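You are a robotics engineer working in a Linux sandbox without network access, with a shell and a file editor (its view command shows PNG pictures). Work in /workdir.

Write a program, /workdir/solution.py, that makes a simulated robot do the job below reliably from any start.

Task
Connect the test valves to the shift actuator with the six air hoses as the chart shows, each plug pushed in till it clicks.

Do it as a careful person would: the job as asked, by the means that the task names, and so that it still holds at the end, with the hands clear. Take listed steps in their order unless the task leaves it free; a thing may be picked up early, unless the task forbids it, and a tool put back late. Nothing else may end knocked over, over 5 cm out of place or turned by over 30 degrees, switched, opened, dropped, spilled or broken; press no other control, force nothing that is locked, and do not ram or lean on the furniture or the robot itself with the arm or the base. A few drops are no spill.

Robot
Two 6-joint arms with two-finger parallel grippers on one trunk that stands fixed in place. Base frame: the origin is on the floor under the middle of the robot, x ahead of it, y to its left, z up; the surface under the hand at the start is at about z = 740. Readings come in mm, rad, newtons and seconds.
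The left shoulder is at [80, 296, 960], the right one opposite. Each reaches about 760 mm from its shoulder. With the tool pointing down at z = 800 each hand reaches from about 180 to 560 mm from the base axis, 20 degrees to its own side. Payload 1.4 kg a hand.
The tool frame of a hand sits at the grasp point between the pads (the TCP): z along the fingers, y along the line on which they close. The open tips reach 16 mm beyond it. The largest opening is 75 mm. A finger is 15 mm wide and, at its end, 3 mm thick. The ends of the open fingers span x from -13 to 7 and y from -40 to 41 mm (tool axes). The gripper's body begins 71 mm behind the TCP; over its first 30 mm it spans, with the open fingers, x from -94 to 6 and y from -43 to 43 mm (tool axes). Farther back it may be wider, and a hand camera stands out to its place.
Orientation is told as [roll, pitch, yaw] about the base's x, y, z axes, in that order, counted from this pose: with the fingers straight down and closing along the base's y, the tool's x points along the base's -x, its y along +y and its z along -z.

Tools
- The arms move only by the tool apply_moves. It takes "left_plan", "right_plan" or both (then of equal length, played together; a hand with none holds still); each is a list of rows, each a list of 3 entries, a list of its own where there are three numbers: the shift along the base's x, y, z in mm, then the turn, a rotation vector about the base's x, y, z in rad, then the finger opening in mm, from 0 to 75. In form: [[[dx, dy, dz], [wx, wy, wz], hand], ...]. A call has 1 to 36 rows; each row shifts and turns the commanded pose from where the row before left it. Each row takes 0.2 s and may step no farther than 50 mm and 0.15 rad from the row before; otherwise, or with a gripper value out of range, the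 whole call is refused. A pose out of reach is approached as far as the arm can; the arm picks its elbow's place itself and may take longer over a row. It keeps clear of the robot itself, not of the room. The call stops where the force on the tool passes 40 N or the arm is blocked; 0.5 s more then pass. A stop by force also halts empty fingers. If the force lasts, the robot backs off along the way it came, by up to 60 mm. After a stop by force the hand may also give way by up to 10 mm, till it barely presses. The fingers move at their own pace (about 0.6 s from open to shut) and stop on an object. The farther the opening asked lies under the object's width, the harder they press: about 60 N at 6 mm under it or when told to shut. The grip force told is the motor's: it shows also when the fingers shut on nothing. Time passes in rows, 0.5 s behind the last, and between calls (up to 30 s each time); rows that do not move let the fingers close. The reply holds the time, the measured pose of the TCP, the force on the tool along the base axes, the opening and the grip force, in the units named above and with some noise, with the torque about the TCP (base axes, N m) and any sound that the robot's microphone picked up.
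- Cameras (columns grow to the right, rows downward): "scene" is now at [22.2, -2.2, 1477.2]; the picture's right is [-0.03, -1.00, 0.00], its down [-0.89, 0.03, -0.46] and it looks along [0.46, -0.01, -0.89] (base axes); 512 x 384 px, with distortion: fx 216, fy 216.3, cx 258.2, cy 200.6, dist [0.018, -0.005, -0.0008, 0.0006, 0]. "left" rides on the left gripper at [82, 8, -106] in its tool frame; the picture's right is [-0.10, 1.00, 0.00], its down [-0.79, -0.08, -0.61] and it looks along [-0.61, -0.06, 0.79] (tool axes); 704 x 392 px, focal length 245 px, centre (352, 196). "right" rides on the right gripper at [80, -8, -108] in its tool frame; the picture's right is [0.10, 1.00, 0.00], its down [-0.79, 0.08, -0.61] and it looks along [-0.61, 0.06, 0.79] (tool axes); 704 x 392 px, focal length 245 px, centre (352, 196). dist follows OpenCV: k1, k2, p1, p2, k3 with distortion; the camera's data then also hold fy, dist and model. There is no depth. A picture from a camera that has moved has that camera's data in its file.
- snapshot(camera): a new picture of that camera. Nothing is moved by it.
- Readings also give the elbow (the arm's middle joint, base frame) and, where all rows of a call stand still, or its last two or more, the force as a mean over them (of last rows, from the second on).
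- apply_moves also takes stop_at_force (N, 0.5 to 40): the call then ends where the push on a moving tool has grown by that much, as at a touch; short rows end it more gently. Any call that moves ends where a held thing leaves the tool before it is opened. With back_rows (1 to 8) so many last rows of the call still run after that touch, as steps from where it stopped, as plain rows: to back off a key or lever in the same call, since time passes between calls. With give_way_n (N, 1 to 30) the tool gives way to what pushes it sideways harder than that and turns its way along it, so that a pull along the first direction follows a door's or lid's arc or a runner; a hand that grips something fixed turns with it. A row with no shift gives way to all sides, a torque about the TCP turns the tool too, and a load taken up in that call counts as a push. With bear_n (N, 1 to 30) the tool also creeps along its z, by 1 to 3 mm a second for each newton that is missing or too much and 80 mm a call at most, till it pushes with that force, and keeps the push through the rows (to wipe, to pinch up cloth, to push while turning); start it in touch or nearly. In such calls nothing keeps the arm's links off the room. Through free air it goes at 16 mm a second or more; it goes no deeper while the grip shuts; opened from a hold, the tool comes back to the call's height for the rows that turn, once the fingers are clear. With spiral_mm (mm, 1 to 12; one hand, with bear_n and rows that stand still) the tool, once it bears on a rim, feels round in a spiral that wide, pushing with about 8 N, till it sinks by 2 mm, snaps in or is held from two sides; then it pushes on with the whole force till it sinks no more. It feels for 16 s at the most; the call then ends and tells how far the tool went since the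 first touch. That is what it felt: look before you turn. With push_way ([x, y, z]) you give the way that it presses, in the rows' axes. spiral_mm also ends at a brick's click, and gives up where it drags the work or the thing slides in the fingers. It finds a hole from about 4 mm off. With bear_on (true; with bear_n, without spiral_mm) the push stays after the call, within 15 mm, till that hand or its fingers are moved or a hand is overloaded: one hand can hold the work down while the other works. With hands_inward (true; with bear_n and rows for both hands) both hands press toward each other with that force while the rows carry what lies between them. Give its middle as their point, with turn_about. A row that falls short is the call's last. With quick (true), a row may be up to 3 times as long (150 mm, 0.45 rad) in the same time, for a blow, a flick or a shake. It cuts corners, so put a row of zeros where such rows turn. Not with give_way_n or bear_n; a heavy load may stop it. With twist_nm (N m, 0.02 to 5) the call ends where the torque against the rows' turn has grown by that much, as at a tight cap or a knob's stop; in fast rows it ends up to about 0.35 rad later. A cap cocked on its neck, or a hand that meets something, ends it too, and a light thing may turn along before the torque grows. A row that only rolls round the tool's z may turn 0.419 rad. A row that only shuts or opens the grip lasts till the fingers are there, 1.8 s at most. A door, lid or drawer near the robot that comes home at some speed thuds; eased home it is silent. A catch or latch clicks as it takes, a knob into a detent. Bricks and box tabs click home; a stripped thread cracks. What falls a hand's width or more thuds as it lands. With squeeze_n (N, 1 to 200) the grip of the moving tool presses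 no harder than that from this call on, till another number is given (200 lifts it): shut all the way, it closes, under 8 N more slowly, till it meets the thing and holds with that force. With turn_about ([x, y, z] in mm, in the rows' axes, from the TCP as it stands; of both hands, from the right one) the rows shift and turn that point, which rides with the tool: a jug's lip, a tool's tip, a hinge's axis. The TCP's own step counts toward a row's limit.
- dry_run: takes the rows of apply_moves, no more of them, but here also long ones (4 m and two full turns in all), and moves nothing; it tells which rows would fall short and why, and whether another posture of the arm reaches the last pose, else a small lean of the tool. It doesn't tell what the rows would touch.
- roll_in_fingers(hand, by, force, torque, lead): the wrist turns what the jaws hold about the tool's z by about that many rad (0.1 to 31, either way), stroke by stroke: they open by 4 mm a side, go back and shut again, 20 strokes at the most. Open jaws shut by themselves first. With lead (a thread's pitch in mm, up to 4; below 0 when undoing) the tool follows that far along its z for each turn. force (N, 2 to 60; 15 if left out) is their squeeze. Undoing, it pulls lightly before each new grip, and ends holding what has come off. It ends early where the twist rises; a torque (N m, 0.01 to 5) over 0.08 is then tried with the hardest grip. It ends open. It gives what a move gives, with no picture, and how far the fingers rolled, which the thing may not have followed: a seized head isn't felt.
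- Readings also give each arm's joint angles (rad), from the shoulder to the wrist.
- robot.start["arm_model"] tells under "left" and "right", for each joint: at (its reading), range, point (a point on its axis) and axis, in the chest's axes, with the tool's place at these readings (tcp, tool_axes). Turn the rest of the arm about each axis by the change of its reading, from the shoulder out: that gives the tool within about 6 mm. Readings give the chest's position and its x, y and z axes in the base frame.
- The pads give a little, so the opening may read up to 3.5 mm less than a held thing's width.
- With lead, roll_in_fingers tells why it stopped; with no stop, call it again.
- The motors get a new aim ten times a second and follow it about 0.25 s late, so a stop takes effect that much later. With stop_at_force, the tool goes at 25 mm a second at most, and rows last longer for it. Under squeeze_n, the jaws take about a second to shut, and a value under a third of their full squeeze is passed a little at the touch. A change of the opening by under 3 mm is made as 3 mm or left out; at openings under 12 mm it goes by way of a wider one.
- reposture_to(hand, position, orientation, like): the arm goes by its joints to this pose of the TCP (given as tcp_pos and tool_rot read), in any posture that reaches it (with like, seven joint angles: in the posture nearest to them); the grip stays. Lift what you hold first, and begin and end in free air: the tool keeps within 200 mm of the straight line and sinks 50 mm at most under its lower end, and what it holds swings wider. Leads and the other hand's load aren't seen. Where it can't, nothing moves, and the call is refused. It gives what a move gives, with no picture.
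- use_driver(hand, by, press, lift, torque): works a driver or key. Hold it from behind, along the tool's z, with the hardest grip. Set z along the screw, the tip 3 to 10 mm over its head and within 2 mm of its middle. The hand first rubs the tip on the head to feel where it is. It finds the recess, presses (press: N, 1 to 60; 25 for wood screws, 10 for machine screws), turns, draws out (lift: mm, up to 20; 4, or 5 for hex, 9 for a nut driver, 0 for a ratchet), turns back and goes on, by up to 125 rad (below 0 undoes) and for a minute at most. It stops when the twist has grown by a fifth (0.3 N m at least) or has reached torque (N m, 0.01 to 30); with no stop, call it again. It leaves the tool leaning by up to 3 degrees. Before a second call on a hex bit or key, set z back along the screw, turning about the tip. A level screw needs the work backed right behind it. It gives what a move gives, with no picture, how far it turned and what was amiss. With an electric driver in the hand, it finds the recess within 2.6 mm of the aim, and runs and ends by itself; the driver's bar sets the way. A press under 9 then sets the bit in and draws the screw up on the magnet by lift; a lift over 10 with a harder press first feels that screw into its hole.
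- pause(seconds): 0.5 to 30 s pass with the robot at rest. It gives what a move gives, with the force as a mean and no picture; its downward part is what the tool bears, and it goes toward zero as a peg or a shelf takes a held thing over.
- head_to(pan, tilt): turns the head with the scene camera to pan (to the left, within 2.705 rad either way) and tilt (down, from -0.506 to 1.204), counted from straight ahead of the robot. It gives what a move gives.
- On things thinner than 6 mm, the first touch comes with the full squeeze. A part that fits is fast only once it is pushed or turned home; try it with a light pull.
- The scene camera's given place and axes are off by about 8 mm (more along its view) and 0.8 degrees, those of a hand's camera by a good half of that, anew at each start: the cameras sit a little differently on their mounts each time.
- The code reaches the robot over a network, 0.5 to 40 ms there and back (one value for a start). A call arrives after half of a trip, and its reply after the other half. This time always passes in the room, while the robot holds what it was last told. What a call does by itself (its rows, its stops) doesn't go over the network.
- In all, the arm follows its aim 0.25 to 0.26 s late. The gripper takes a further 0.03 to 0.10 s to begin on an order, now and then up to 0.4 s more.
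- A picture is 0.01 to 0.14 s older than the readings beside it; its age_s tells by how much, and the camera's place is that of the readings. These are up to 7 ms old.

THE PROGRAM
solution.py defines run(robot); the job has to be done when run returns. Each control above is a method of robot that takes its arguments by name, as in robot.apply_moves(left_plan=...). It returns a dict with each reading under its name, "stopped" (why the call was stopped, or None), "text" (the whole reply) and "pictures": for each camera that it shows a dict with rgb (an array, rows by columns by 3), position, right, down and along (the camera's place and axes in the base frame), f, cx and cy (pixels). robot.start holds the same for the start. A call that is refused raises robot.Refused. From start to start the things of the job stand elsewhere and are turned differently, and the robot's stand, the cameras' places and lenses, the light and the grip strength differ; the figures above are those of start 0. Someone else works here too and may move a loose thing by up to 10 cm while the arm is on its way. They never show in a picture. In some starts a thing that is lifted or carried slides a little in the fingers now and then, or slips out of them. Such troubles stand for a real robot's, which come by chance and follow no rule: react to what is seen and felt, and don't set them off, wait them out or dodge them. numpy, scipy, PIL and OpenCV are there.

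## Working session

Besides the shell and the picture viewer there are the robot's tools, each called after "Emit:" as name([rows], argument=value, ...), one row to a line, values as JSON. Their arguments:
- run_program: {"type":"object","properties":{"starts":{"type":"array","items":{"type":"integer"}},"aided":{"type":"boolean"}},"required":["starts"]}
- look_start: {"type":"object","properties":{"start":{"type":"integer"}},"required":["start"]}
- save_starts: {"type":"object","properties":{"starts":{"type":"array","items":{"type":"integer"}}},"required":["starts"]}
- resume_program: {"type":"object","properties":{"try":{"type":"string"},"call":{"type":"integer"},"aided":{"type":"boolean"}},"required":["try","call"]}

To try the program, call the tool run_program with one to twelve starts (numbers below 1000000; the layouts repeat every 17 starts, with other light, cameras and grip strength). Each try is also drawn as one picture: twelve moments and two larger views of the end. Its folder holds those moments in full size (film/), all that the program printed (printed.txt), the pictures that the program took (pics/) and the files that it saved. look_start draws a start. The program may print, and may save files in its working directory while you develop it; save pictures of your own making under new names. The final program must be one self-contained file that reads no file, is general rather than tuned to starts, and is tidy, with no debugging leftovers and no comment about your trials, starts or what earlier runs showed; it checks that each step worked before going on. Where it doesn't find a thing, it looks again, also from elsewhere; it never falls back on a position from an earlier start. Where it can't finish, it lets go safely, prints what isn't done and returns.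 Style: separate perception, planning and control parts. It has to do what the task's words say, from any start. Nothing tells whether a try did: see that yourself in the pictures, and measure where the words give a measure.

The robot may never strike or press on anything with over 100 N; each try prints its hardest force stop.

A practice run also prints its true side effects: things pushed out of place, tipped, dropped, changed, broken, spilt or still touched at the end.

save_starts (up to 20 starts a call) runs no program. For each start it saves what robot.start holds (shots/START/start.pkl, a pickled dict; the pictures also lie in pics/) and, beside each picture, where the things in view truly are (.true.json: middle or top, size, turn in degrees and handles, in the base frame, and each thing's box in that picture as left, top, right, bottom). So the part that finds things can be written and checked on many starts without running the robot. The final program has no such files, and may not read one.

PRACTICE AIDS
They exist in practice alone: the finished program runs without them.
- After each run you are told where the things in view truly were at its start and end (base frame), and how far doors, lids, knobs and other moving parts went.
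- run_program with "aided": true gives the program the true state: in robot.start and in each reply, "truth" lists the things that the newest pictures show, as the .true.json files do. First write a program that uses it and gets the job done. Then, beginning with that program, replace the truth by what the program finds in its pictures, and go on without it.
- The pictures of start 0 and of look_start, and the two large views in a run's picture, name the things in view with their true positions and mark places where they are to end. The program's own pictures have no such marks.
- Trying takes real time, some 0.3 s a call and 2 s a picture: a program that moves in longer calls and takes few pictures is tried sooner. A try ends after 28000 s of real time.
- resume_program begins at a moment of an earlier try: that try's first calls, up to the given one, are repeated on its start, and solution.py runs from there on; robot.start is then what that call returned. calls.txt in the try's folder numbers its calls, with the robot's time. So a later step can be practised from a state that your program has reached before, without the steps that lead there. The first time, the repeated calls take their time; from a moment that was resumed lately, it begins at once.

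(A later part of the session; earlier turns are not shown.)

View /workdir/v/a.png

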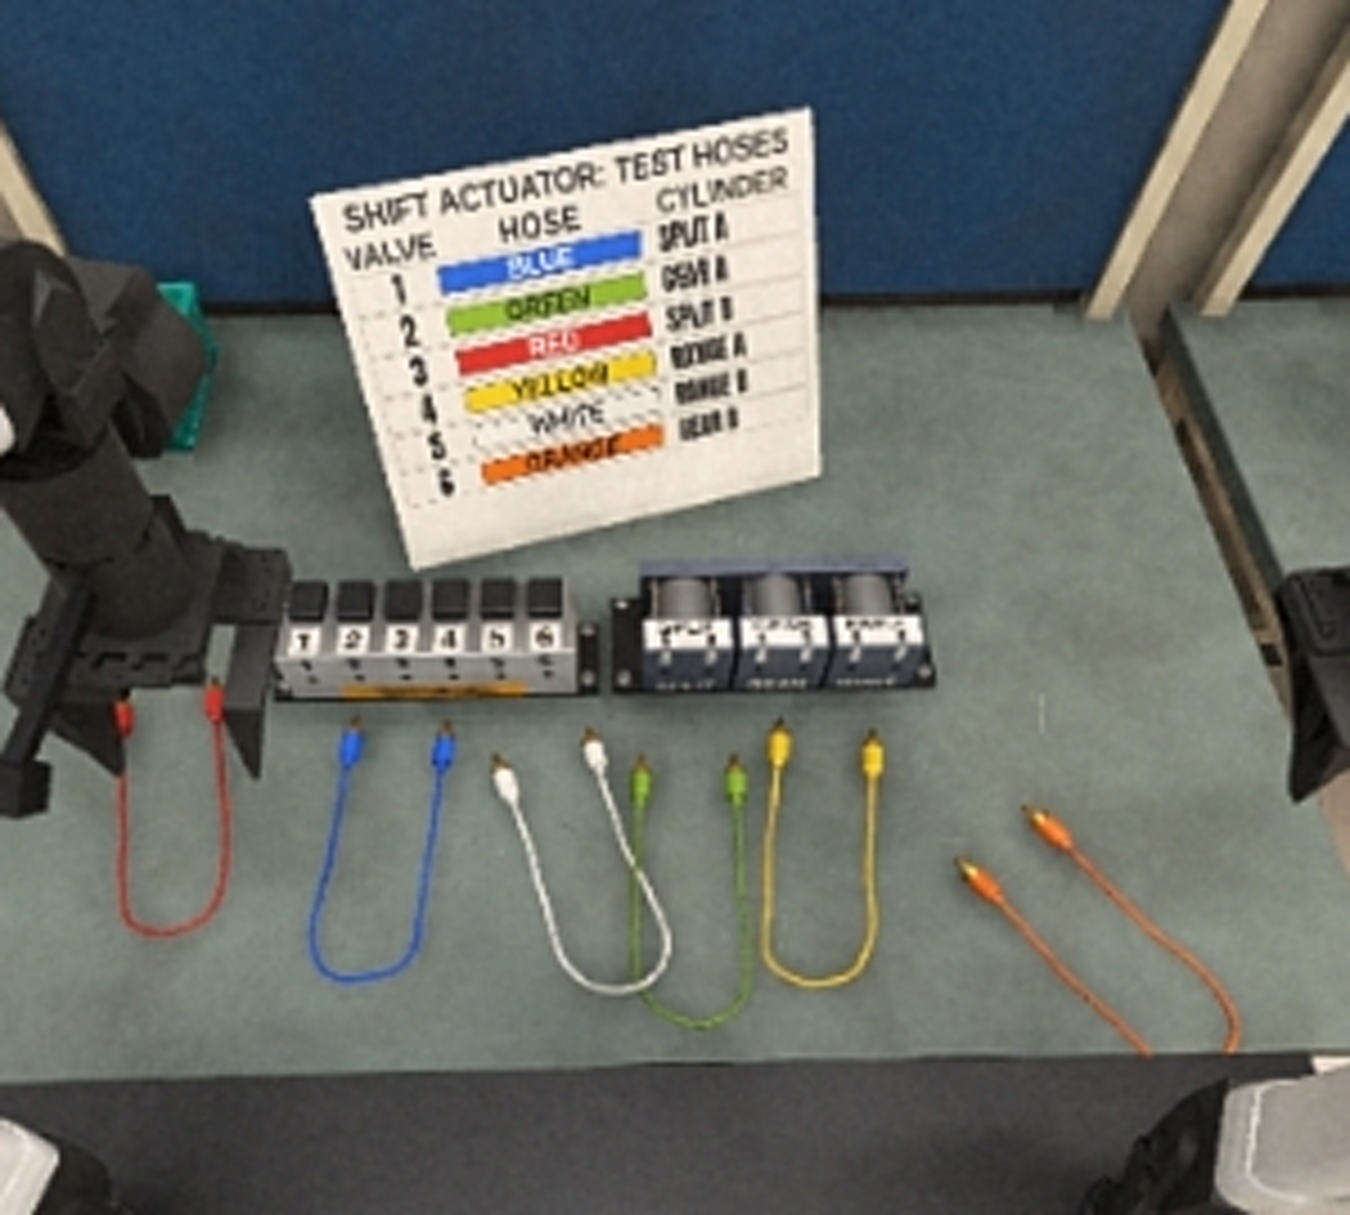

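View /workdir/v/b.png

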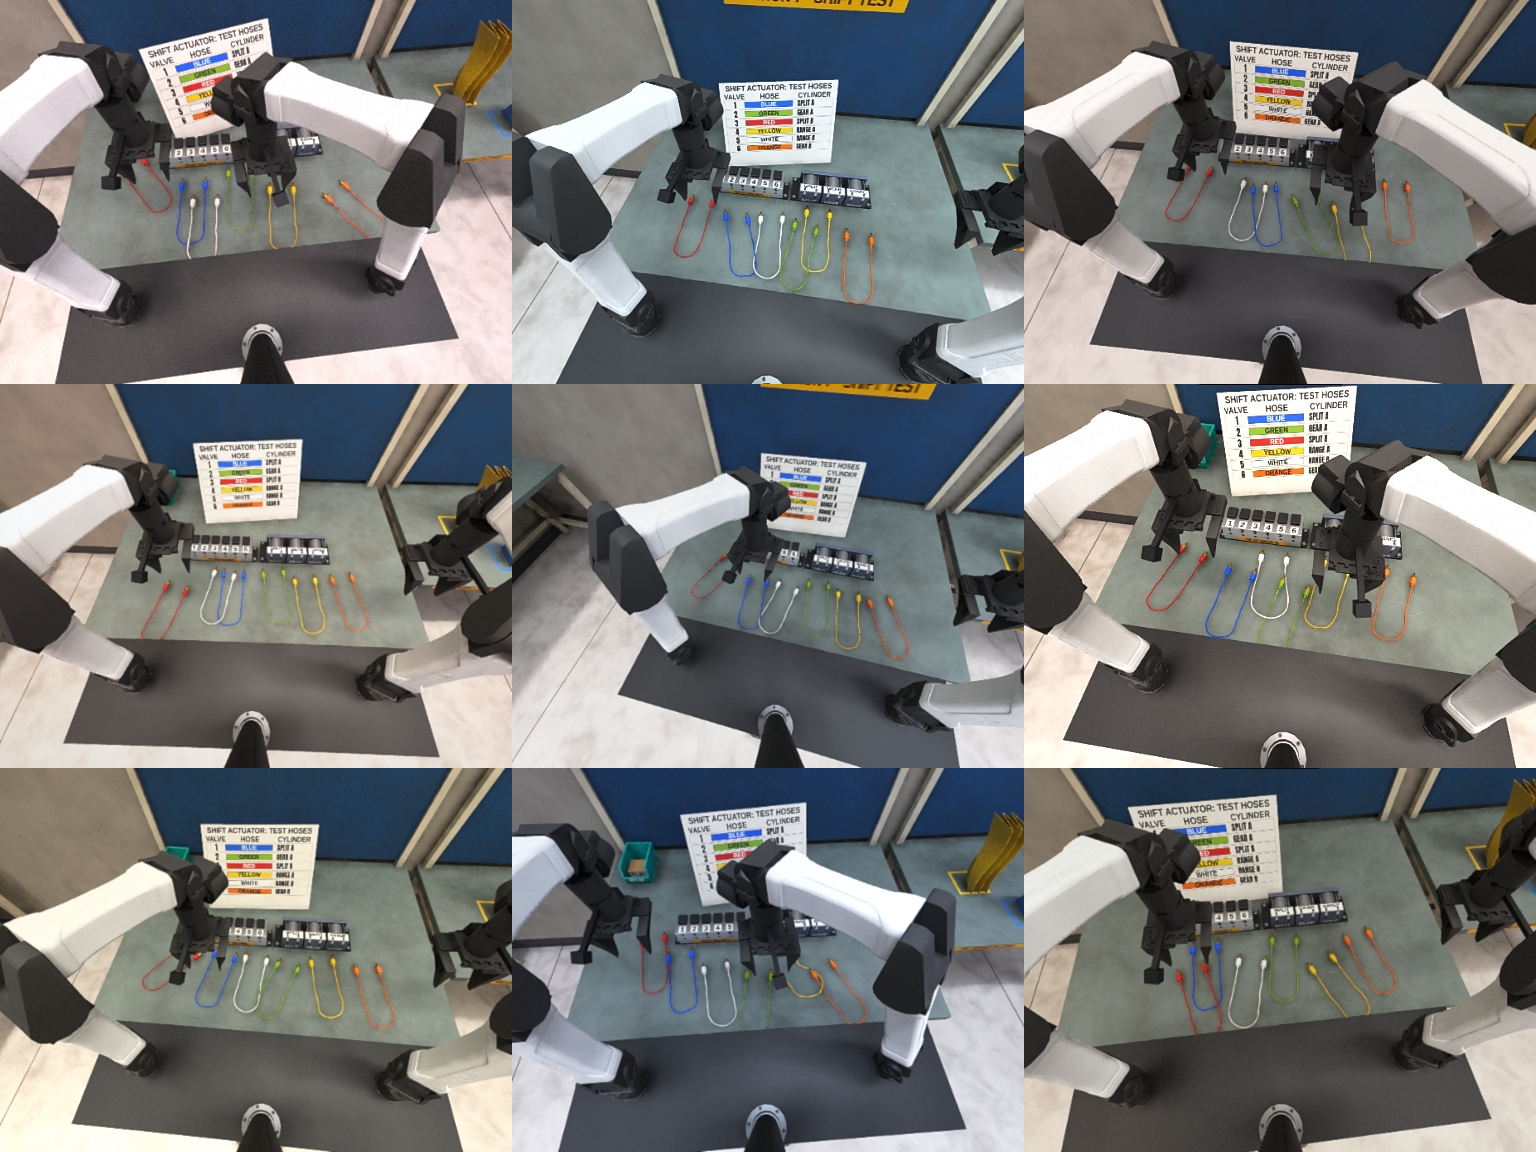

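View /workdir/v/c.png

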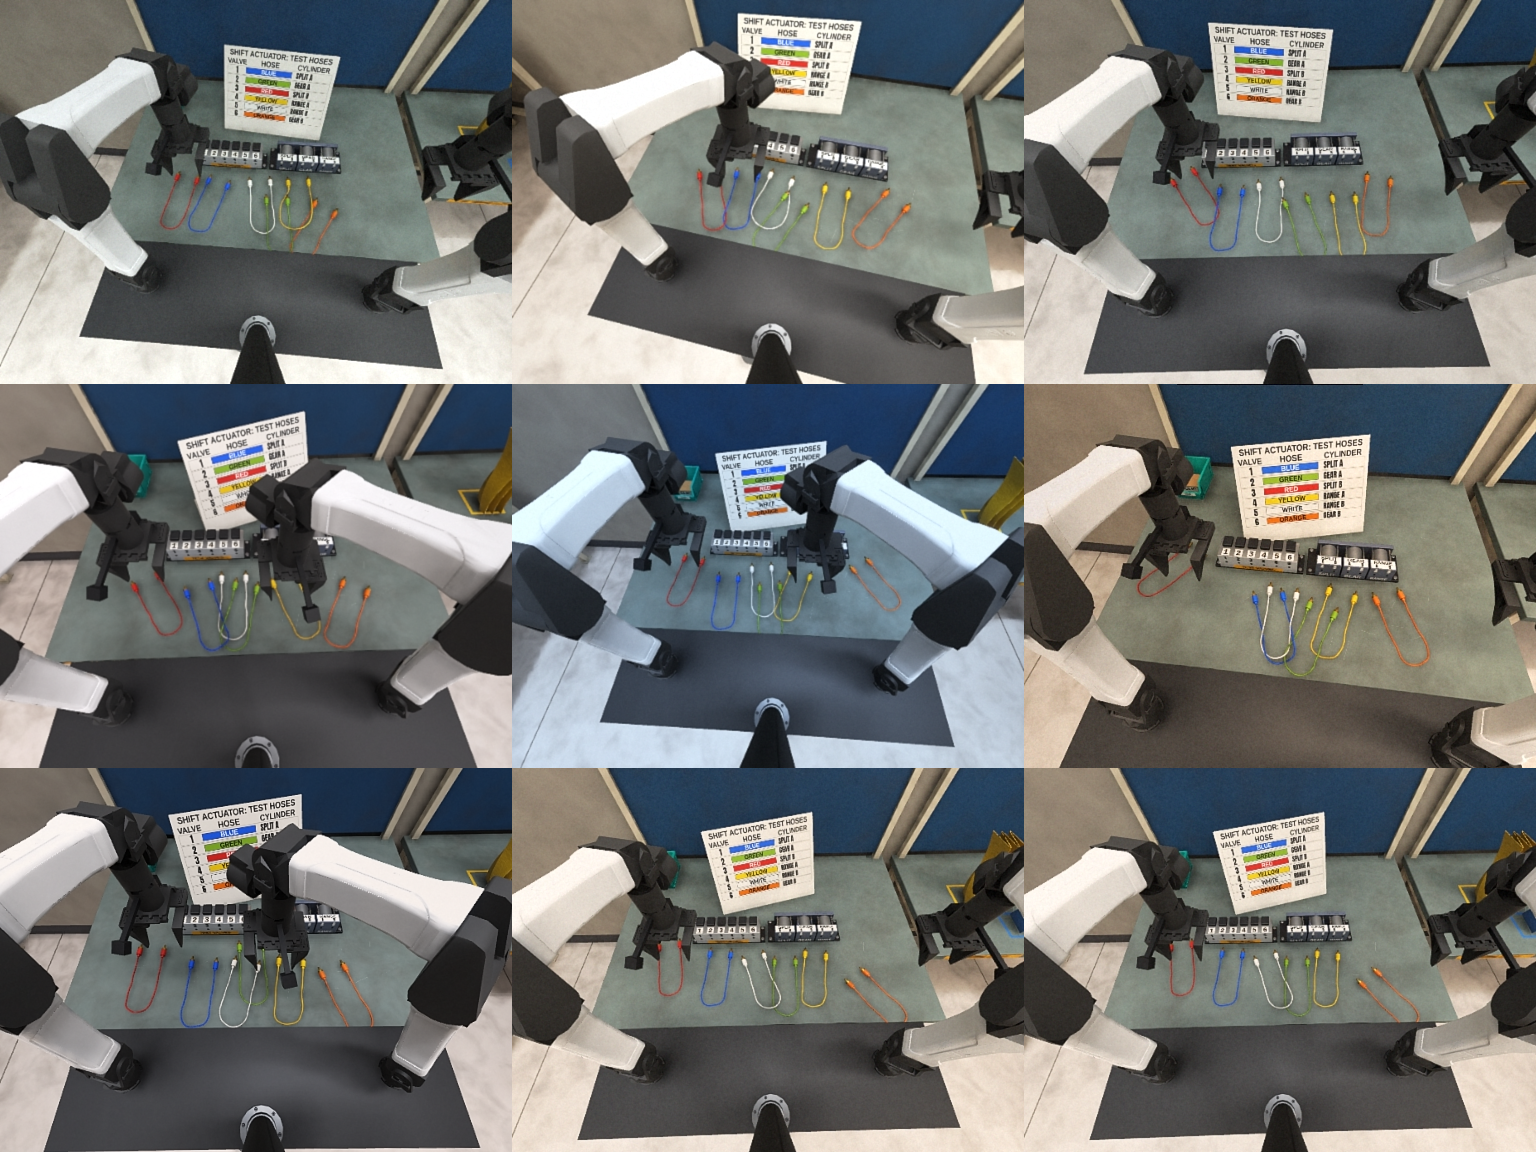

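```bash
cd /workdir; mkdir -p dev; cat > dev/util.py <<'E'
import numpy as np, cv2, pickle, json
from scipy.spatial.transform import Rotation as Rot
def ray(p,uv):
    uv=np.atleast_2d(np.array(uv,float))
    K=np.array([[p['f'],0,p['cx']],[0,p.get('fy',p['f']),p['cy']],[0,0,1]])
    n=cv2.undistortPoints(uv.reshape(-1,1,2),K,np.array(p.get('dist',np.zeros(5)),float)).reshape(-1,2)
    return n[:,:1]*np.array(p['right'])+n[:,1:]*np.array(p['down'])+np.array(p['along'])
def onz(p,uv,z):
    d=ray(p,uv); o=np.array(p['position'])
    return o+d*((z-o[2])/d[:,2])[:,None]
E
python3 -c "
import sys; sys.path.insert(0,'dev')
from util import *
s=pickle.load(open('shots/0/start.pkl','rb'))
p=s['pictures']['scene']
f=lambda x,y:(120+x/4.5,20+y/4.5)
print(onz(p,[f(278,700),f(598,693),f(612,692),f(936,686),f(415,568),f(820,473),f(0,1085),f(1300,1053)],740))
import glob
for i in range(17):
    t={}
    for c in ('scene','left','right'):
        for th in json.load(open(f'shots/{i}/pics/000_{c}.true.json'))['things']:
            t[(th['name'],tuple(th['centre']))]=th
    print(i,[(k[0].split()[0][:3],int(k[1][0]),int(k[1][1]),int(k[1][2]),int(v['yaw']+90)) for k,v in sorted(t.items(),key=lambda kv:-kv[0][1][1]) if 'plug' in k[0]], set(k[0] for k in t if 'hose' not in k[0]))
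"
cat > solution.py <<'E'
import numpy as np, time
from scipy.spatial.transform import Rotation as Rot
R0=np.diag([-1.,1,-1])
def run(robot):
    st=robot.start
    cmd={h:(np.array(st[h+'_tcp_pos'],float),Rot.from_euler('xyz',st[h+'_tool_rot'])) for h in('left','right')}
    def go(h,p,rpy,g=75):
        p0,r0=cmd[h]; p=np.array(p,float); r=Rot.from_euler('xyz',rpy)
        w=(r*r0.inv()).as_rotvec(); n=int(max(np.linalg.norm(p-p0)/35,np.linalg.norm(w)/.12))+1
        rows=[[list((p-p0)/n),list(w/n),g]]*n+[[[0,0,0],[0,0,0],g]]*2
        t=time.time()
        o=robot.apply_moves(**{h+'_plan':rows}); cmd[h]=(p,r)
        print('GO',h,p,rpy,time.time()-t,list(o.keys()),list(o['pictures'].keys())); print(o['text'])
        return o
    def snap(c):
        t=time.time(); o=robot.snapshot(camera=c); print('snap',c,time.time()-t,list(o.keys()), o['text'])
    go('left',[450,160,900],[0,0,0]); snap('left')
    go('left',[480,160,840],[0,-.6,0]); snap('left')
    go('left',[490,160,810],[0,-.6,0]); snap('left')
    go('left',[490,160,790],[0,0,0],16); snap('left');snap('scene')
    go('left',[400,400,950],[0,0,0])
    go('right',[450,-130,900],[0,0,0]); snap('right')
    go('right',[480,-130,840],[0,-.6,0]); snap('right')
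    go('right',[490,-130,810],[0,-.6,0]); snap('right')
    go('right',[490,-130,790],[0,0,0],16); snap('right')
    go('right',[490,-130,790],[0,-.4,0],16); snap('right')
    go('right',[450,-130,1000],[0,-.9,0]); snap('right')
    go('right',[450,-330,850],[0,-.9,0.9]); snap('right')
    go('left',[490,160,830],[0,0,0],16); snap('right')
E
```

```text
[[ 526.99857074  293.03903999  740.        ]
 [ 525.50843288    3.22262461  740.        ]
 [ 526.18525249   -9.55278139  740.        ]
 [ 522.76469275 -305.08759439  740.        ]
 [ 677.70850409  179.06225013  740.        ]
 [ 790.88637106 -232.48994954  740.        ]
 [ 190.27120442  453.98549721  740.        ]
 [ 182.77516603 -516.76816901  740.        ]]
0 [('red', 506, 423, 748, 11), ('red', 521, 344, 748, 11), ('blu', 475, 220, 748, -5), ('blu', 468, 140, 748, -5), ('whi', 435, 89, 748, 19), ('whi', 460, 12, 748, 13), ('gre', 430, -28, 748, -5), ('gre', 429, -108, 748, -2), ('yel', 464, -149, 748, -9), ('yel', 451, -228, 748, -9)] set()
1 [('red', 517, 421, 748, 34), ('red', 562, 355, 748, 34), ('blu', 449, 216, 748, -4), ('whi', 381, 177, 748, -5), ('blu', 444, 136, 748, -4), ('whi', 374, 98, 748, -5), ('gre', 477, 54, 748, -4), ('gre', 471, -26, 748, -4), ('yel', 400, -82, 748, -7), ('yel', 390, -162, 748, -7)] set()
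2 [('red', 469, 355, 748, 0), ('red', 469, 275, 748, 0), ('blu', 421, 216, 748, 20), ('blu', 420, 137, 748, 20), ('whi', 429, 91, 748, 4), ('whi', 440, 15, 748, 0), ('gre', 420, -29, 748, -8), ('yel', 477, -67, 748, -3), ('gre', 406, -103, 748, -11), ('yel', 474, -147, 748, -3)] set()
3 [('red', 486, 390, 748, -12), ('red', 468, 312, 748, -12), ('whi', 435, 180, 748, -8), ('blu', 410, 143, 748, 6), ('whi', 423, 102, 748, 1), ('blu', 425, 64, 748, 9), ('gre', 380, -5, 748, 25), ('gre', 413, -78, 748, 25), ('yel', 367, -142, 748, 12), ('yel', 383, -220, 748, 12)] set()
4 [('red', 396, 346, 748, -15), ('red', 376, 268, 748, -14), ('whi', 466, 171, 748, -11), ('blu', 459, 135, 748, -1), ('whi', 451, 92, 748, -10), ('blu', 457, 55, 748, -1), ('gre', 464, -22, 748, 8), ('gre', 474, -101, 748, 8), ('yel', 436, -145, 748, 6), ('yel', 444, -225, 748, 6)] set()
5 [('red', 494, 358, 748, -24), ('red', 461, 285, 748, -24), ('blu', 411, 215, 748, 3), ('blu', 414, 137, 748, -1), ('whi', 420, 87, 748, -9), ('whi', 404, 9, 748, -11), ('gre', 446, -33, 748, 4), ('gre', 451, -113, 748, 4), ('yel', 427, -155, 748, 3), ('yel', 430, -235, 748, 3)] set()
6 [('red', 460, 401, 748, -17), ('red', 437, 324, 748, -17), ('blu', 407, 235, 748, -8), ('blu', 397, 156, 748, -8), ('whi', 468, 144, 748, 0), ('gre', 386, 65, 748, -14), ('whi', 468, 64, 748, 0), ('gre', 367, -12, 748, -14), ('yel', 474, -55, 748, -13), ('yel', 457, -133, 748, -13)] set()
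7 [('red', 505, 340, 748, -38), ('red', 456, 277, 748, -38), ('blu', 475, 216, 748, -12), ('blu', 458, 137, 748, -12), ('whi', 466, 98, 748, -5), ('whi', 457, 19, 748, -10), ('gre', 445, -24, 748, -25), ('gre', 427, -95, 748, -24), ('yel', 462, -143, 748, 7), ('yel', 472, -223, 748, 7)] set()
8 [('red', 538, 414, 748, 9), ('red', 551, 335, 748, 9), ('blu', 465, 311, 748, 10), ('blu', 477, 232, 748, 9), ('whi', 412, 187, 748, 9), ('whi', 424, 108, 748, 9), ('gre', 383, 39, 748, -8), ('gre', 372, -40, 748, -8), ('yel', 475, -69, 748, -16), ('yel', 453, -146, 748, -16)] set()
9 [('red', 377, 267, 748, 17), ('blu', 469, 228, 748, 2), ('red', 399, 191, 748, 17), ('blu', 472, 148, 748, 2), ('whi', 410, 82, 748, -12), ('whi', 393, 3, 748, -12), ('gre', 473, -30, 748, -8), ('gre', 462, -109, 748, -8), ('yel', 354, -140, 748, 25), ('yel', 389, -212, 748, 25)] set()
10 [('red', 458, 354, 748, -7), ('red', 448, 275, 748, -7), ('blu', 453, 228, 748, -15), ('blu', 433, 150, 748, -15), ('whi', 453, 68, 748, 9), ('gre', 381, -2, 748, 7), ('whi', 463, -11, 748, 8), ('gre', 385, -81, 748, 5), ('yel', 465, -82, 748, 7), ('yel', 474, -162, 748, 7)] set()
11 [('red', 401, 361, 748, 23), ('red', 424, 287, 748, 16), ('blu', 437, 233, 748, 5), ('blu', 448, 156, 748, 2), ('whi', 461, 112, 748, -10), ('gre', 387, 43, 748, -24), ('whi', 447, 33, 748, -10), ('gre', 355, -30, 748, -24), ('yel', 447, -84, 748, -3), ('yel', 442, -164, 748, -3)] set()
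12 [('red', 459, 386, 748, 35), ('red', 505, 321, 748, 35), ('blu', 425, 218, 748, -2), ('blu', 419, 137, 748, -6), ('whi', 441, 83, 748, 6), ('whi', 450, 4, 748, 6), ('gre', 369, -5, 748, 20), ('gre', 387, -82, 748, 15), ('yel', 388, -167, 748, 3), ('yel', 384, -245, 748, -3)] set()
13 [('red', 423, 385, 748, 32), ('red', 466, 318, 748, 32), ('blu', 396, 214, 748, 22), ('blu', 422, 137, 748, 19), ('whi', 446, 102, 748, 3), ('gre', 420, 56, 748, -11), ('whi', 446, 22, 748, 0), ('gre', 403, -14, 748, -13), ('yel', 421, -65, 748, 19), ('yel', 447, -140, 748, 19)] set()
14 [('red', 495, 395, 748, -9), ('red', 482, 316, 748, -9), ('blu', 408, 238, 748, 1), ('blu', 409, 158, 748, 1), ('whi', 456, 108, 748, 6), ('gre', 370, 69, 748, 3), ('whi', 465, 28, 748, 6), ('gre', 381, -10, 748, 4), ('yel', 454, -54, 748, -19), ('yel', 429, -130, 748, -19)] set()
15 [('red', 541, 345, 748, -37), ('blu', 416, 146, 748, 20), ('whi', 453, 103, 748, 0), ('blu', 436, 63, 748, 19), ('whi', 441, 19, 748, -4), ('gre', 413, -24, 748, -15), ('yel', 469, -81, 748, -14), ('gre', 388, -100, 748, -22), ('yel', 449, -158, 748, -14), ('ora', 451, -218, 748, 19)] set()
16 [('red', 456, 400, 748, -3), ('red', 452, 320, 748, -3), ('blu', 407, 221, 748, -4), ('blu', 401, 141, 748, -4), ('whi', 409, 80, 748, -13), ('gre', 468, 66, 748, 3), ('whi', 391, 2, 748, -13), ('gre', 473, -14, 748, 3), ('yel', 414, -67, 748, -7), ('yel', 404, -146, 748, -7)] set()
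```

```bash
cd /workdir; sed -i 's/\[490,160,790\]/[480,160,790]/; s/\[490,-130,790\]/[480,-130,790]/g' solution.py
```

```text
(no output)
```

Emit:
run_program(starts=[0], aided=true)

```text
start 0: the program ran to its end; ended at 29 s after 26 calls; force stops 0; side effects: none; picture: runs/003_start0/film.png
truly, at the start (base frame, mm): blue air hose middle [344.0, 191.0, 743.0]; blue hose plug middle [475.0, 220.0, 748.0], turned -95.0 degrees; blue hose plug middle [468.0, 140.0, 748.0], turned -95.0 degrees; green air hose middle [303.0, -62.0, 744.0]; green hose plug middle [430.0, -28.0, 748.0], turned -95.0 degrees; green hose plug middle [429.0, -108.0, 748.0], turned -92.0 degrees; red air hose middle [388.0, 360.0, 743.0]; red hose plug middle [506.0, 423.0, 748.0], turned -79.0 degrees; red hose plug middle [521.0, 344.0, 748.0], turned -79.0 degrees; yellow air hose middle [332.0, -168.0, 743.0]; yellow hose plug middle [464.0, -149.0, 748.0], turned -99.0 degrees; yellow hose plug middle [451.0, -228.0, 748.0], turned -99.0 degrees; white air hose middle [327.0, 12.0, 744.0]; white hose plug middle [435.0, 89.0, 748.0], turned -71.0 degrees; white hose plug middle [460.0, 12.0, 748.0], turned -77.0 degrees; orange air hose middle [251.0, -400.0, 743.0]
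truly, at the end (base frame, mm): blue air hose middle [344.0, 191.0, 743.0]; blue hose plug middle [475.0, 220.0, 748.0], turned -95.0 degrees; blue hose plug middle [468.0, 140.0, 748.0], turned -95.0 degrees; green air hose middle [303.0, -62.0, 744.0]; green hose plug middle [430.0, -28.0, 748.0], turned -95.0 degrees; green hose plug middle [429.0, -108.0, 748.0], turned -92.0 degrees; red air hose middle [388.0, 360.0, 743.0]; red hose plug middle [506.0, 423.0, 748.0], turned -79.0 degrees; red hose plug middle [521.0, 344.0, 748.0], turned -79.0 degrees; yellow air hose middle [332.0, -168.0, 743.0]; yellow hose plug middle [464.0, -149.0, 748.0], turned -99.0 degrees; yellow hose plug middle [451.0, -228.0, 748.0], turned -99.0 degrees; white air hose middle [327.0, 12.0, 744.0]; white hose plug middle [435.0, 89.0, 748.0], turned -71.0 degrees; white hose plug middle [460.0, 12.0, 748.0], turned -77.0 degrees; orange air hose middle [251.0, -400.0, 743.0]
ctures'] []
time_s: 25.7
left_tcp_pos: [398.5, 401.0, 941.2]
left_tool_rot: [0.005, 0.021, 0.006]
left_ft_force: [0.4, 0.4, -2.3]
left_mean force: [0.15, -0.19, -1.2]
left_ft_torque: [0.02, -0.01, 0.03]
left_gripper_width: 74.8
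left_finger_force: 0.1
left_joint angles: [-0.255, 0.508, 0.0, 1.344, 1.309, 1.581, -0.25]
left_elbow: [204.1, 337.0, 1191.2]
right_tcp_pos: [449.5, -331.1, 850.5]
right_tool_rot: [-0.017, -0.892, 0.902]
right_ft_force: [-3.4, 2.4, 1.1]
right_mean force: [-2.87, 1.49, -0.19]
right_ft_torque: [-0.04, -0.01, -0.03]
right_gripper_width: 75.0
right_finger_force: 0.1
right_joint angles: [-0.325, 0.349, 0.0, 2.105, 0.269, 0.757, -1.037]
right_elbow: [165.0, -335.0, 1208.0]
right joints allow a turn about the tool's z of: [3.316, -0.873]
chest position: [0.1, 0.0, 959.9]
chest axes: [[1.0, 0.0, 0.0], [0.0, 1.0, 0.0], [0.0, 0.0, 1.0]]
head pan, tilt: [-0.031, 1.094]
snap right 0.9103152751922607 ['stopped', 'text', 'taken', 'truth', 'pictures'] taken
GO left [490. 160. 830.] [0, 0, 0] 1.6918435096740723 ['stopped', 'text', 'time_s', 'left_tcp_pos', 'left_tool_rot', 'left_ft_force', 'left_mean force', 'left_ft_torque', 'left_gripper_width', 'left_finger_force', 'left_joint angles', 'left_elbow', 'right_tcp_pos', 'right_tool_rot', 'right_ft_force', 'right_mean force', 'right_ft_torque', 'right_gripper_width', 'right_finger_force', 'right_joint angles', 'right_elbow', "left joints allow a turn about the tool's z of", 'chest position', 'chest axes', 'head pan, tilt', 'truth', 'pictures'] []
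time_s: 28.5
left_tcp_pos: [489.6, 160.6, 835.4]
left_tool_rot: [-0.005, -0.012, -0.007]
left_ft_force: [-6.8, 2.5, -0.4]
left_mean force: [-6.16, 1.64, -0.14]
left_ft_torque: [-0.04, -0.03, -0.05]
left_gripper_width: 16.0
left_finger_force: 0.0
left_joint angles: [0.286, 0.984, 0.0, 0.944, 1.199, 1.569, 0.279]
left_elbow: [290.0, 231.9, 1105.9]
right_tcp_pos: [449.0, -330.7, 850.4]
right_tool_rot: [-0.016, -0.892, 0.906]
right_ft_force: [-2.8, 1.7, -0.2]
right_mean force: [-3.13, 2.12, 0.21]
right_ft_torque: [0.0, -0.01, -0.05]
right_gripper_width: 75.0
right_finger_force: 0.0
right_joint angles: [-0.325, 0.349, 0.0, 2.105, 0.274, 0.756, -1.042]
right_elbow: [165.0, -335.0, 1208.0]
left joints allow a turn about the tool's z of: [2.443, -1.745]
chest position: [0.1, 0.0, 959.9]
chest axes: [[1.0, 0.0, 0.0], [0.0, 1.0, 0.0], [0.0, 0.0, 1.0]]
head pan, tilt: [-0.031, 1.094]
snap right 0.6594955921173096 ['stopped', 'text', 'taken', 'truth', 'pictures'] taken
```

```bash
cd /workdir; ls runs/003_start0 runs/003_start0/*/; grep -E "GO|_tcp_pos|tool_rot|snap" runs/003_start0/printed.txt | cut -c1-90; cat runs/003_start0/calls.txt | cut -c1-150
```

```text
runs/003_start0:
calls.txt
film
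film.png
pics
printed.txt
solution.py

runs/003_start0/film/:
00_0s.png
01_6s.png
02_6s.png
03_8s.png
04_8s.png
05_13s.png
06_13s.png
07_19s.png
08_19s.png
09_26s.png
10_26s.png
11_29s.png

runs/003_start0/pics/:
000_left.json
000_left.png
000_right.json
000_right.png
000_scene.json
000_scene.png
002_left.json
002_left.png
004_left.json
004_left.png
007_left.json
007_left.png
009_left.json
009_left.png
010_scene.json
010_scene.png
014_right.json
014_right.png
016_right.json
016_right.png
018_right.json
018_right.png
021_right.json
021_right.png
023_right.json
023_right.png
025_right.json
025_right.png
028_right.json
028_right.png
030_right.json
030_right.png
GO left [450. 160. 900.] [0, 0, 0] 0.8898153305053711 ['stopped', 'text', 'time_s', 'left_
left_tcp_pos: [450.0, 163.6, 903.2]
left_tool_rot: [-0.002, -0.012, 0.002]
right_tcp_pos: [286.6, -426.1, 987.2]
right_tool_rot: [-0.003, 0.007, -0.011]
snap left 0.6189641952514648 ['stopped', 'text', 'taken', 'truth', 'pictures'] taken
GO left [480. 160. 840.] [0, -0.6, 0] 0.7929654121398926 ['stopped', 'text', 'time_s', 'le
left_tcp_pos: [478.1, 161.5, 830.6]
left_tool_rot: [-0.002, -0.571, 0.007]
right_tcp_pos: [286.6, -426.1, 987.2]
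right_tool_rot: [-0.003, 0.007, -0.011]
snap left 0.6664299964904785 ['stopped', 'text', 'taken', 'truth', 'pictures'] taken
GO left [490. 160. 810.] [0, -0.6, 0] 0.5933301448822021 ['stopped', 'text', 'time_s', 'le
left_tcp_pos: [489.8, 159.3, 814.8]
left_tool_rot: [-0.009, -0.6, 0.009]
right_tcp_pos: [286.6, -426.1, 987.2]
right_tool_rot: [-0.003, 0.007, -0.011]
snap left 0.7964572906494141 ['stopped', 'text', 'taken', 'truth', 'pictures'] taken
GO left [480. 160. 790.] [0, 0, 0] 0.8555376529693604 ['stopped', 'text', 'time_s', 'left_
left_tcp_pos: [483.0, 157.3, 798.4]
left_tool_rot: [0.002, -0.03, 0.003]
right_tcp_pos: [286.6, -426.1, 987.2]
right_tool_rot: [-0.003, 0.007, -0.011]
snap left 0.5842444896697998 ['stopped', 'text', 'taken', 'truth', 'pictures'] taken
snap scene 0.541750431060791 ['stopped', 'text', 'taken', 'truth', 'pictures'] taken
GO left [400. 400. 950.] [0, 0, 0] 1.0944511890411377 ['stopped', 'text', 'time_s', 'left_
left_tcp_pos: [397.7, 400.5, 939.3]
left_tool_rot: [0.005, 0.028, 0.007]
right_tcp_pos: [286.6, -426.0, 987.2]
right_tool_rot: [-0.003, 0.007, -0.011]
GO right [ 450. -130.  900.] [0, 0, 0] 1.1068115234375 ['stopped', 'text', 'time_s', 'left
left_tcp_pos: [397.9, 400.5, 939.6]
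left_tool_rot: [0.004, 0.026, 0.005]
right_tcp_pos: [450.3, -130.0, 904.0]
right_tool_rot: [0.01, -0.009, 0.007]
snap right 0.8028583526611328 ['stopped', 'text', 'taken', 'truth', 'pictures'] taken
GO right [ 480. -130.  840.] [0, -0.6, 0] 0.8160669803619385 ['stopped', 'text', 'time_s',
left_tcp_pos: [397.9, 400.7, 939.9]
left_tool_rot: [0.004, 0.024, 0.005]
right_tcp_pos: [478.2, -131.4, 831.3]
right_tool_rot: [-0.002, -0.564, -0.005]
snap right 0.612677812576294 ['stopped', 'text', 'taken', 'truth', 'pictures'] taken
GO right [ 490. -130.  810.] [0, -0.6, 0] 0.43915319442749023 ['stopped', 'text', 'time_s'
left_tcp_pos: [398.0, 400.7, 940.0]
left_tool_rot: [0.004, 0.024, 0.005]
right_tcp_pos: [491.9, -127.8, 817.2]
right_tool_rot: [0.01, -0.601, -0.007]
snap right 0.4558722972869873 ['stopped', 'text', 'taken', 'truth', 'pictures'] taken
GO right [ 480. -130.  790.] [0, 0, 0] 0.8421478271484375 ['stopped', 'text', 'time_s', 'l
left_tcp_pos: [398.1, 400.7, 940.3]
left_tool_rot: [0.004, 0.024, 0.005]
right_tcp_pos: [482.3, -128.8, 794.9]
right_tool_rot: [-0.002, -0.023, -0.003]
snap right 0.7195663452148438 ['stopped', 'text', 'taken', 'truth', 'pictures'] taken
GO right [ 480. -130.  790.] [0, -0.4, 0] 0.7015228271484375 ['stopped', 'text', 'time_s',
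left_tcp_pos: [398.2, 401.0, 940.7]
left_tool_rot: [0.005, 0.023, 0.005]
right_tcp_pos: [476.4, -132.4, 780.8]
right_tool_rot: [-0.005, -0.363, 0.008]
snap right 0.5408902168273926 ['stopped', 'text', 'taken', 'truth', 'pictures'] taken
GO right [ 450. -130. 1000.] [0, -0.9, 0] 1.0720815658569336 ['stopped', 'text', 'time_s',
left_tcp_pos: [398.4, 401.0, 940.9]
left_tool_rot: [0.005, 0.023, 0.005]
right_tcp_pos: [455.8, -128.6, 1001.5]
right_tool_rot: [0.033, -0.906, -0.026]
snap right 0.5895099639892578 ['stopped', 'text', 'taken', 'truth', 'pictures'] taken
GO right [ 450. -330.  850.] [0, -0.9, 0.9] 1.175907850265503 ['stopped', 'text', 'time_s'
left_tcp_pos: [398.5, 401.0, 941.2]
left_tool_rot: [0.005, 0.021, 0.006]
right_tcp_pos: [449.5, -331.1, 850.5]
right_tool_rot: [-0.017, -0.892, 0.902]
snap right 0.9103152751922607 ['stopped', 'text', 'taken', 'truth', 'pictures'] taken
GO left [490. 160. 830.] [0, 0, 0] 1.6918435096740723 ['stopped', 'text', 'time_s', 'left_
left_tcp_pos: [489.6, 160.6, 835.4]
left_tool_rot: [-0.005, -0.012, -0.007]
right_tcp_pos: [449.0, -330.7, 850.4]
right_tool_rot: [-0.016, -0.892, 0.906]
snap right 0.6594955921173096 ['stopped', 'text', 'taken', 'truth', 'pictures'] taken
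1 2.2 s apply_moves
2 2.2 s snapshot
3 4.4 s apply_moves
4 4.4 s snapshot
5 5.5 s apply_moves
6 5.6 s snapshot
7 7.7 s apply_moves
8 7.7 s snapshot
9 7.8 s snapshot
10 10.5 s apply_moves
11 13.5 s apply_moves
12 13.5 s snapshot
13 15.6 s apply_moves
14 15.7 s snapshot
15 16.8 s apply_moves
16 16.8 s snapshot
17 19.0 s apply_moves
18 19.0 s snapshot
19 20.8 s apply_moves
20 20.8 s snapshot
21 23.1 s apply_moves
22 23.1 s snapshot
23 25.7 s apply_moves
24 25.7 s snapshot
25 28.5 s apply_moves
26 28.5 s snapshot
```

```bash
cd /workdir; cat > dev/mont.py <<'E'
import sys,cv2,numpy as np
# mont.py out cols scale [rot] files...
out,cols,sc=sys.argv[1],int(sys.argv[2]),float(sys.argv[3]); fs=sys.argv[4:]
ims=[]
for f in fs:
    im=cv2.imread(f)
    if im.shape[1]==704: im=im[::-1,::-1].copy()
    im=cv2.resize(im,None,fx=sc,fy=sc,interpolation=cv2.INTER_CUBIC if sc>1 else cv2.INTER_AREA)
    cv2.putText(im,f.split('/')[-1][:-4],(4,16),0,.55,(0,255,255),1)
    ims.append(im)
H=max(i.shape[0] for i in ims);W=max(i.shape[1] for i in ims)
ims=[cv2.copyMakeBorder(i,0,H-i.shape[0],0,W-i.shape[1],0) for i in ims]
while len(ims)%cols: ims.append(np.zeros_like(ims[0]))
cv2.imwrite(out,np.vstack([np.hstack(ims[i:i+cols]) for i in range(0,len(ims),cols)]))
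E
P=runs/003_start0/pics; python3 dev/mont.py v/a.png 2 1.3 $P/002_left.png $P/004_left.png $P/007_left.png $P/009_left.png; python3 dev/mont.py v/b.png 2 1.3 $P/014_right.png $P/016_right.png $P/018_right.png $P/021_right.png $P/023_right.png $P/025_right.png; python3 dev/mont.py v/c.png 1 2 $P/028_right.png $P/030_right.png
```

```text
(no output)
```

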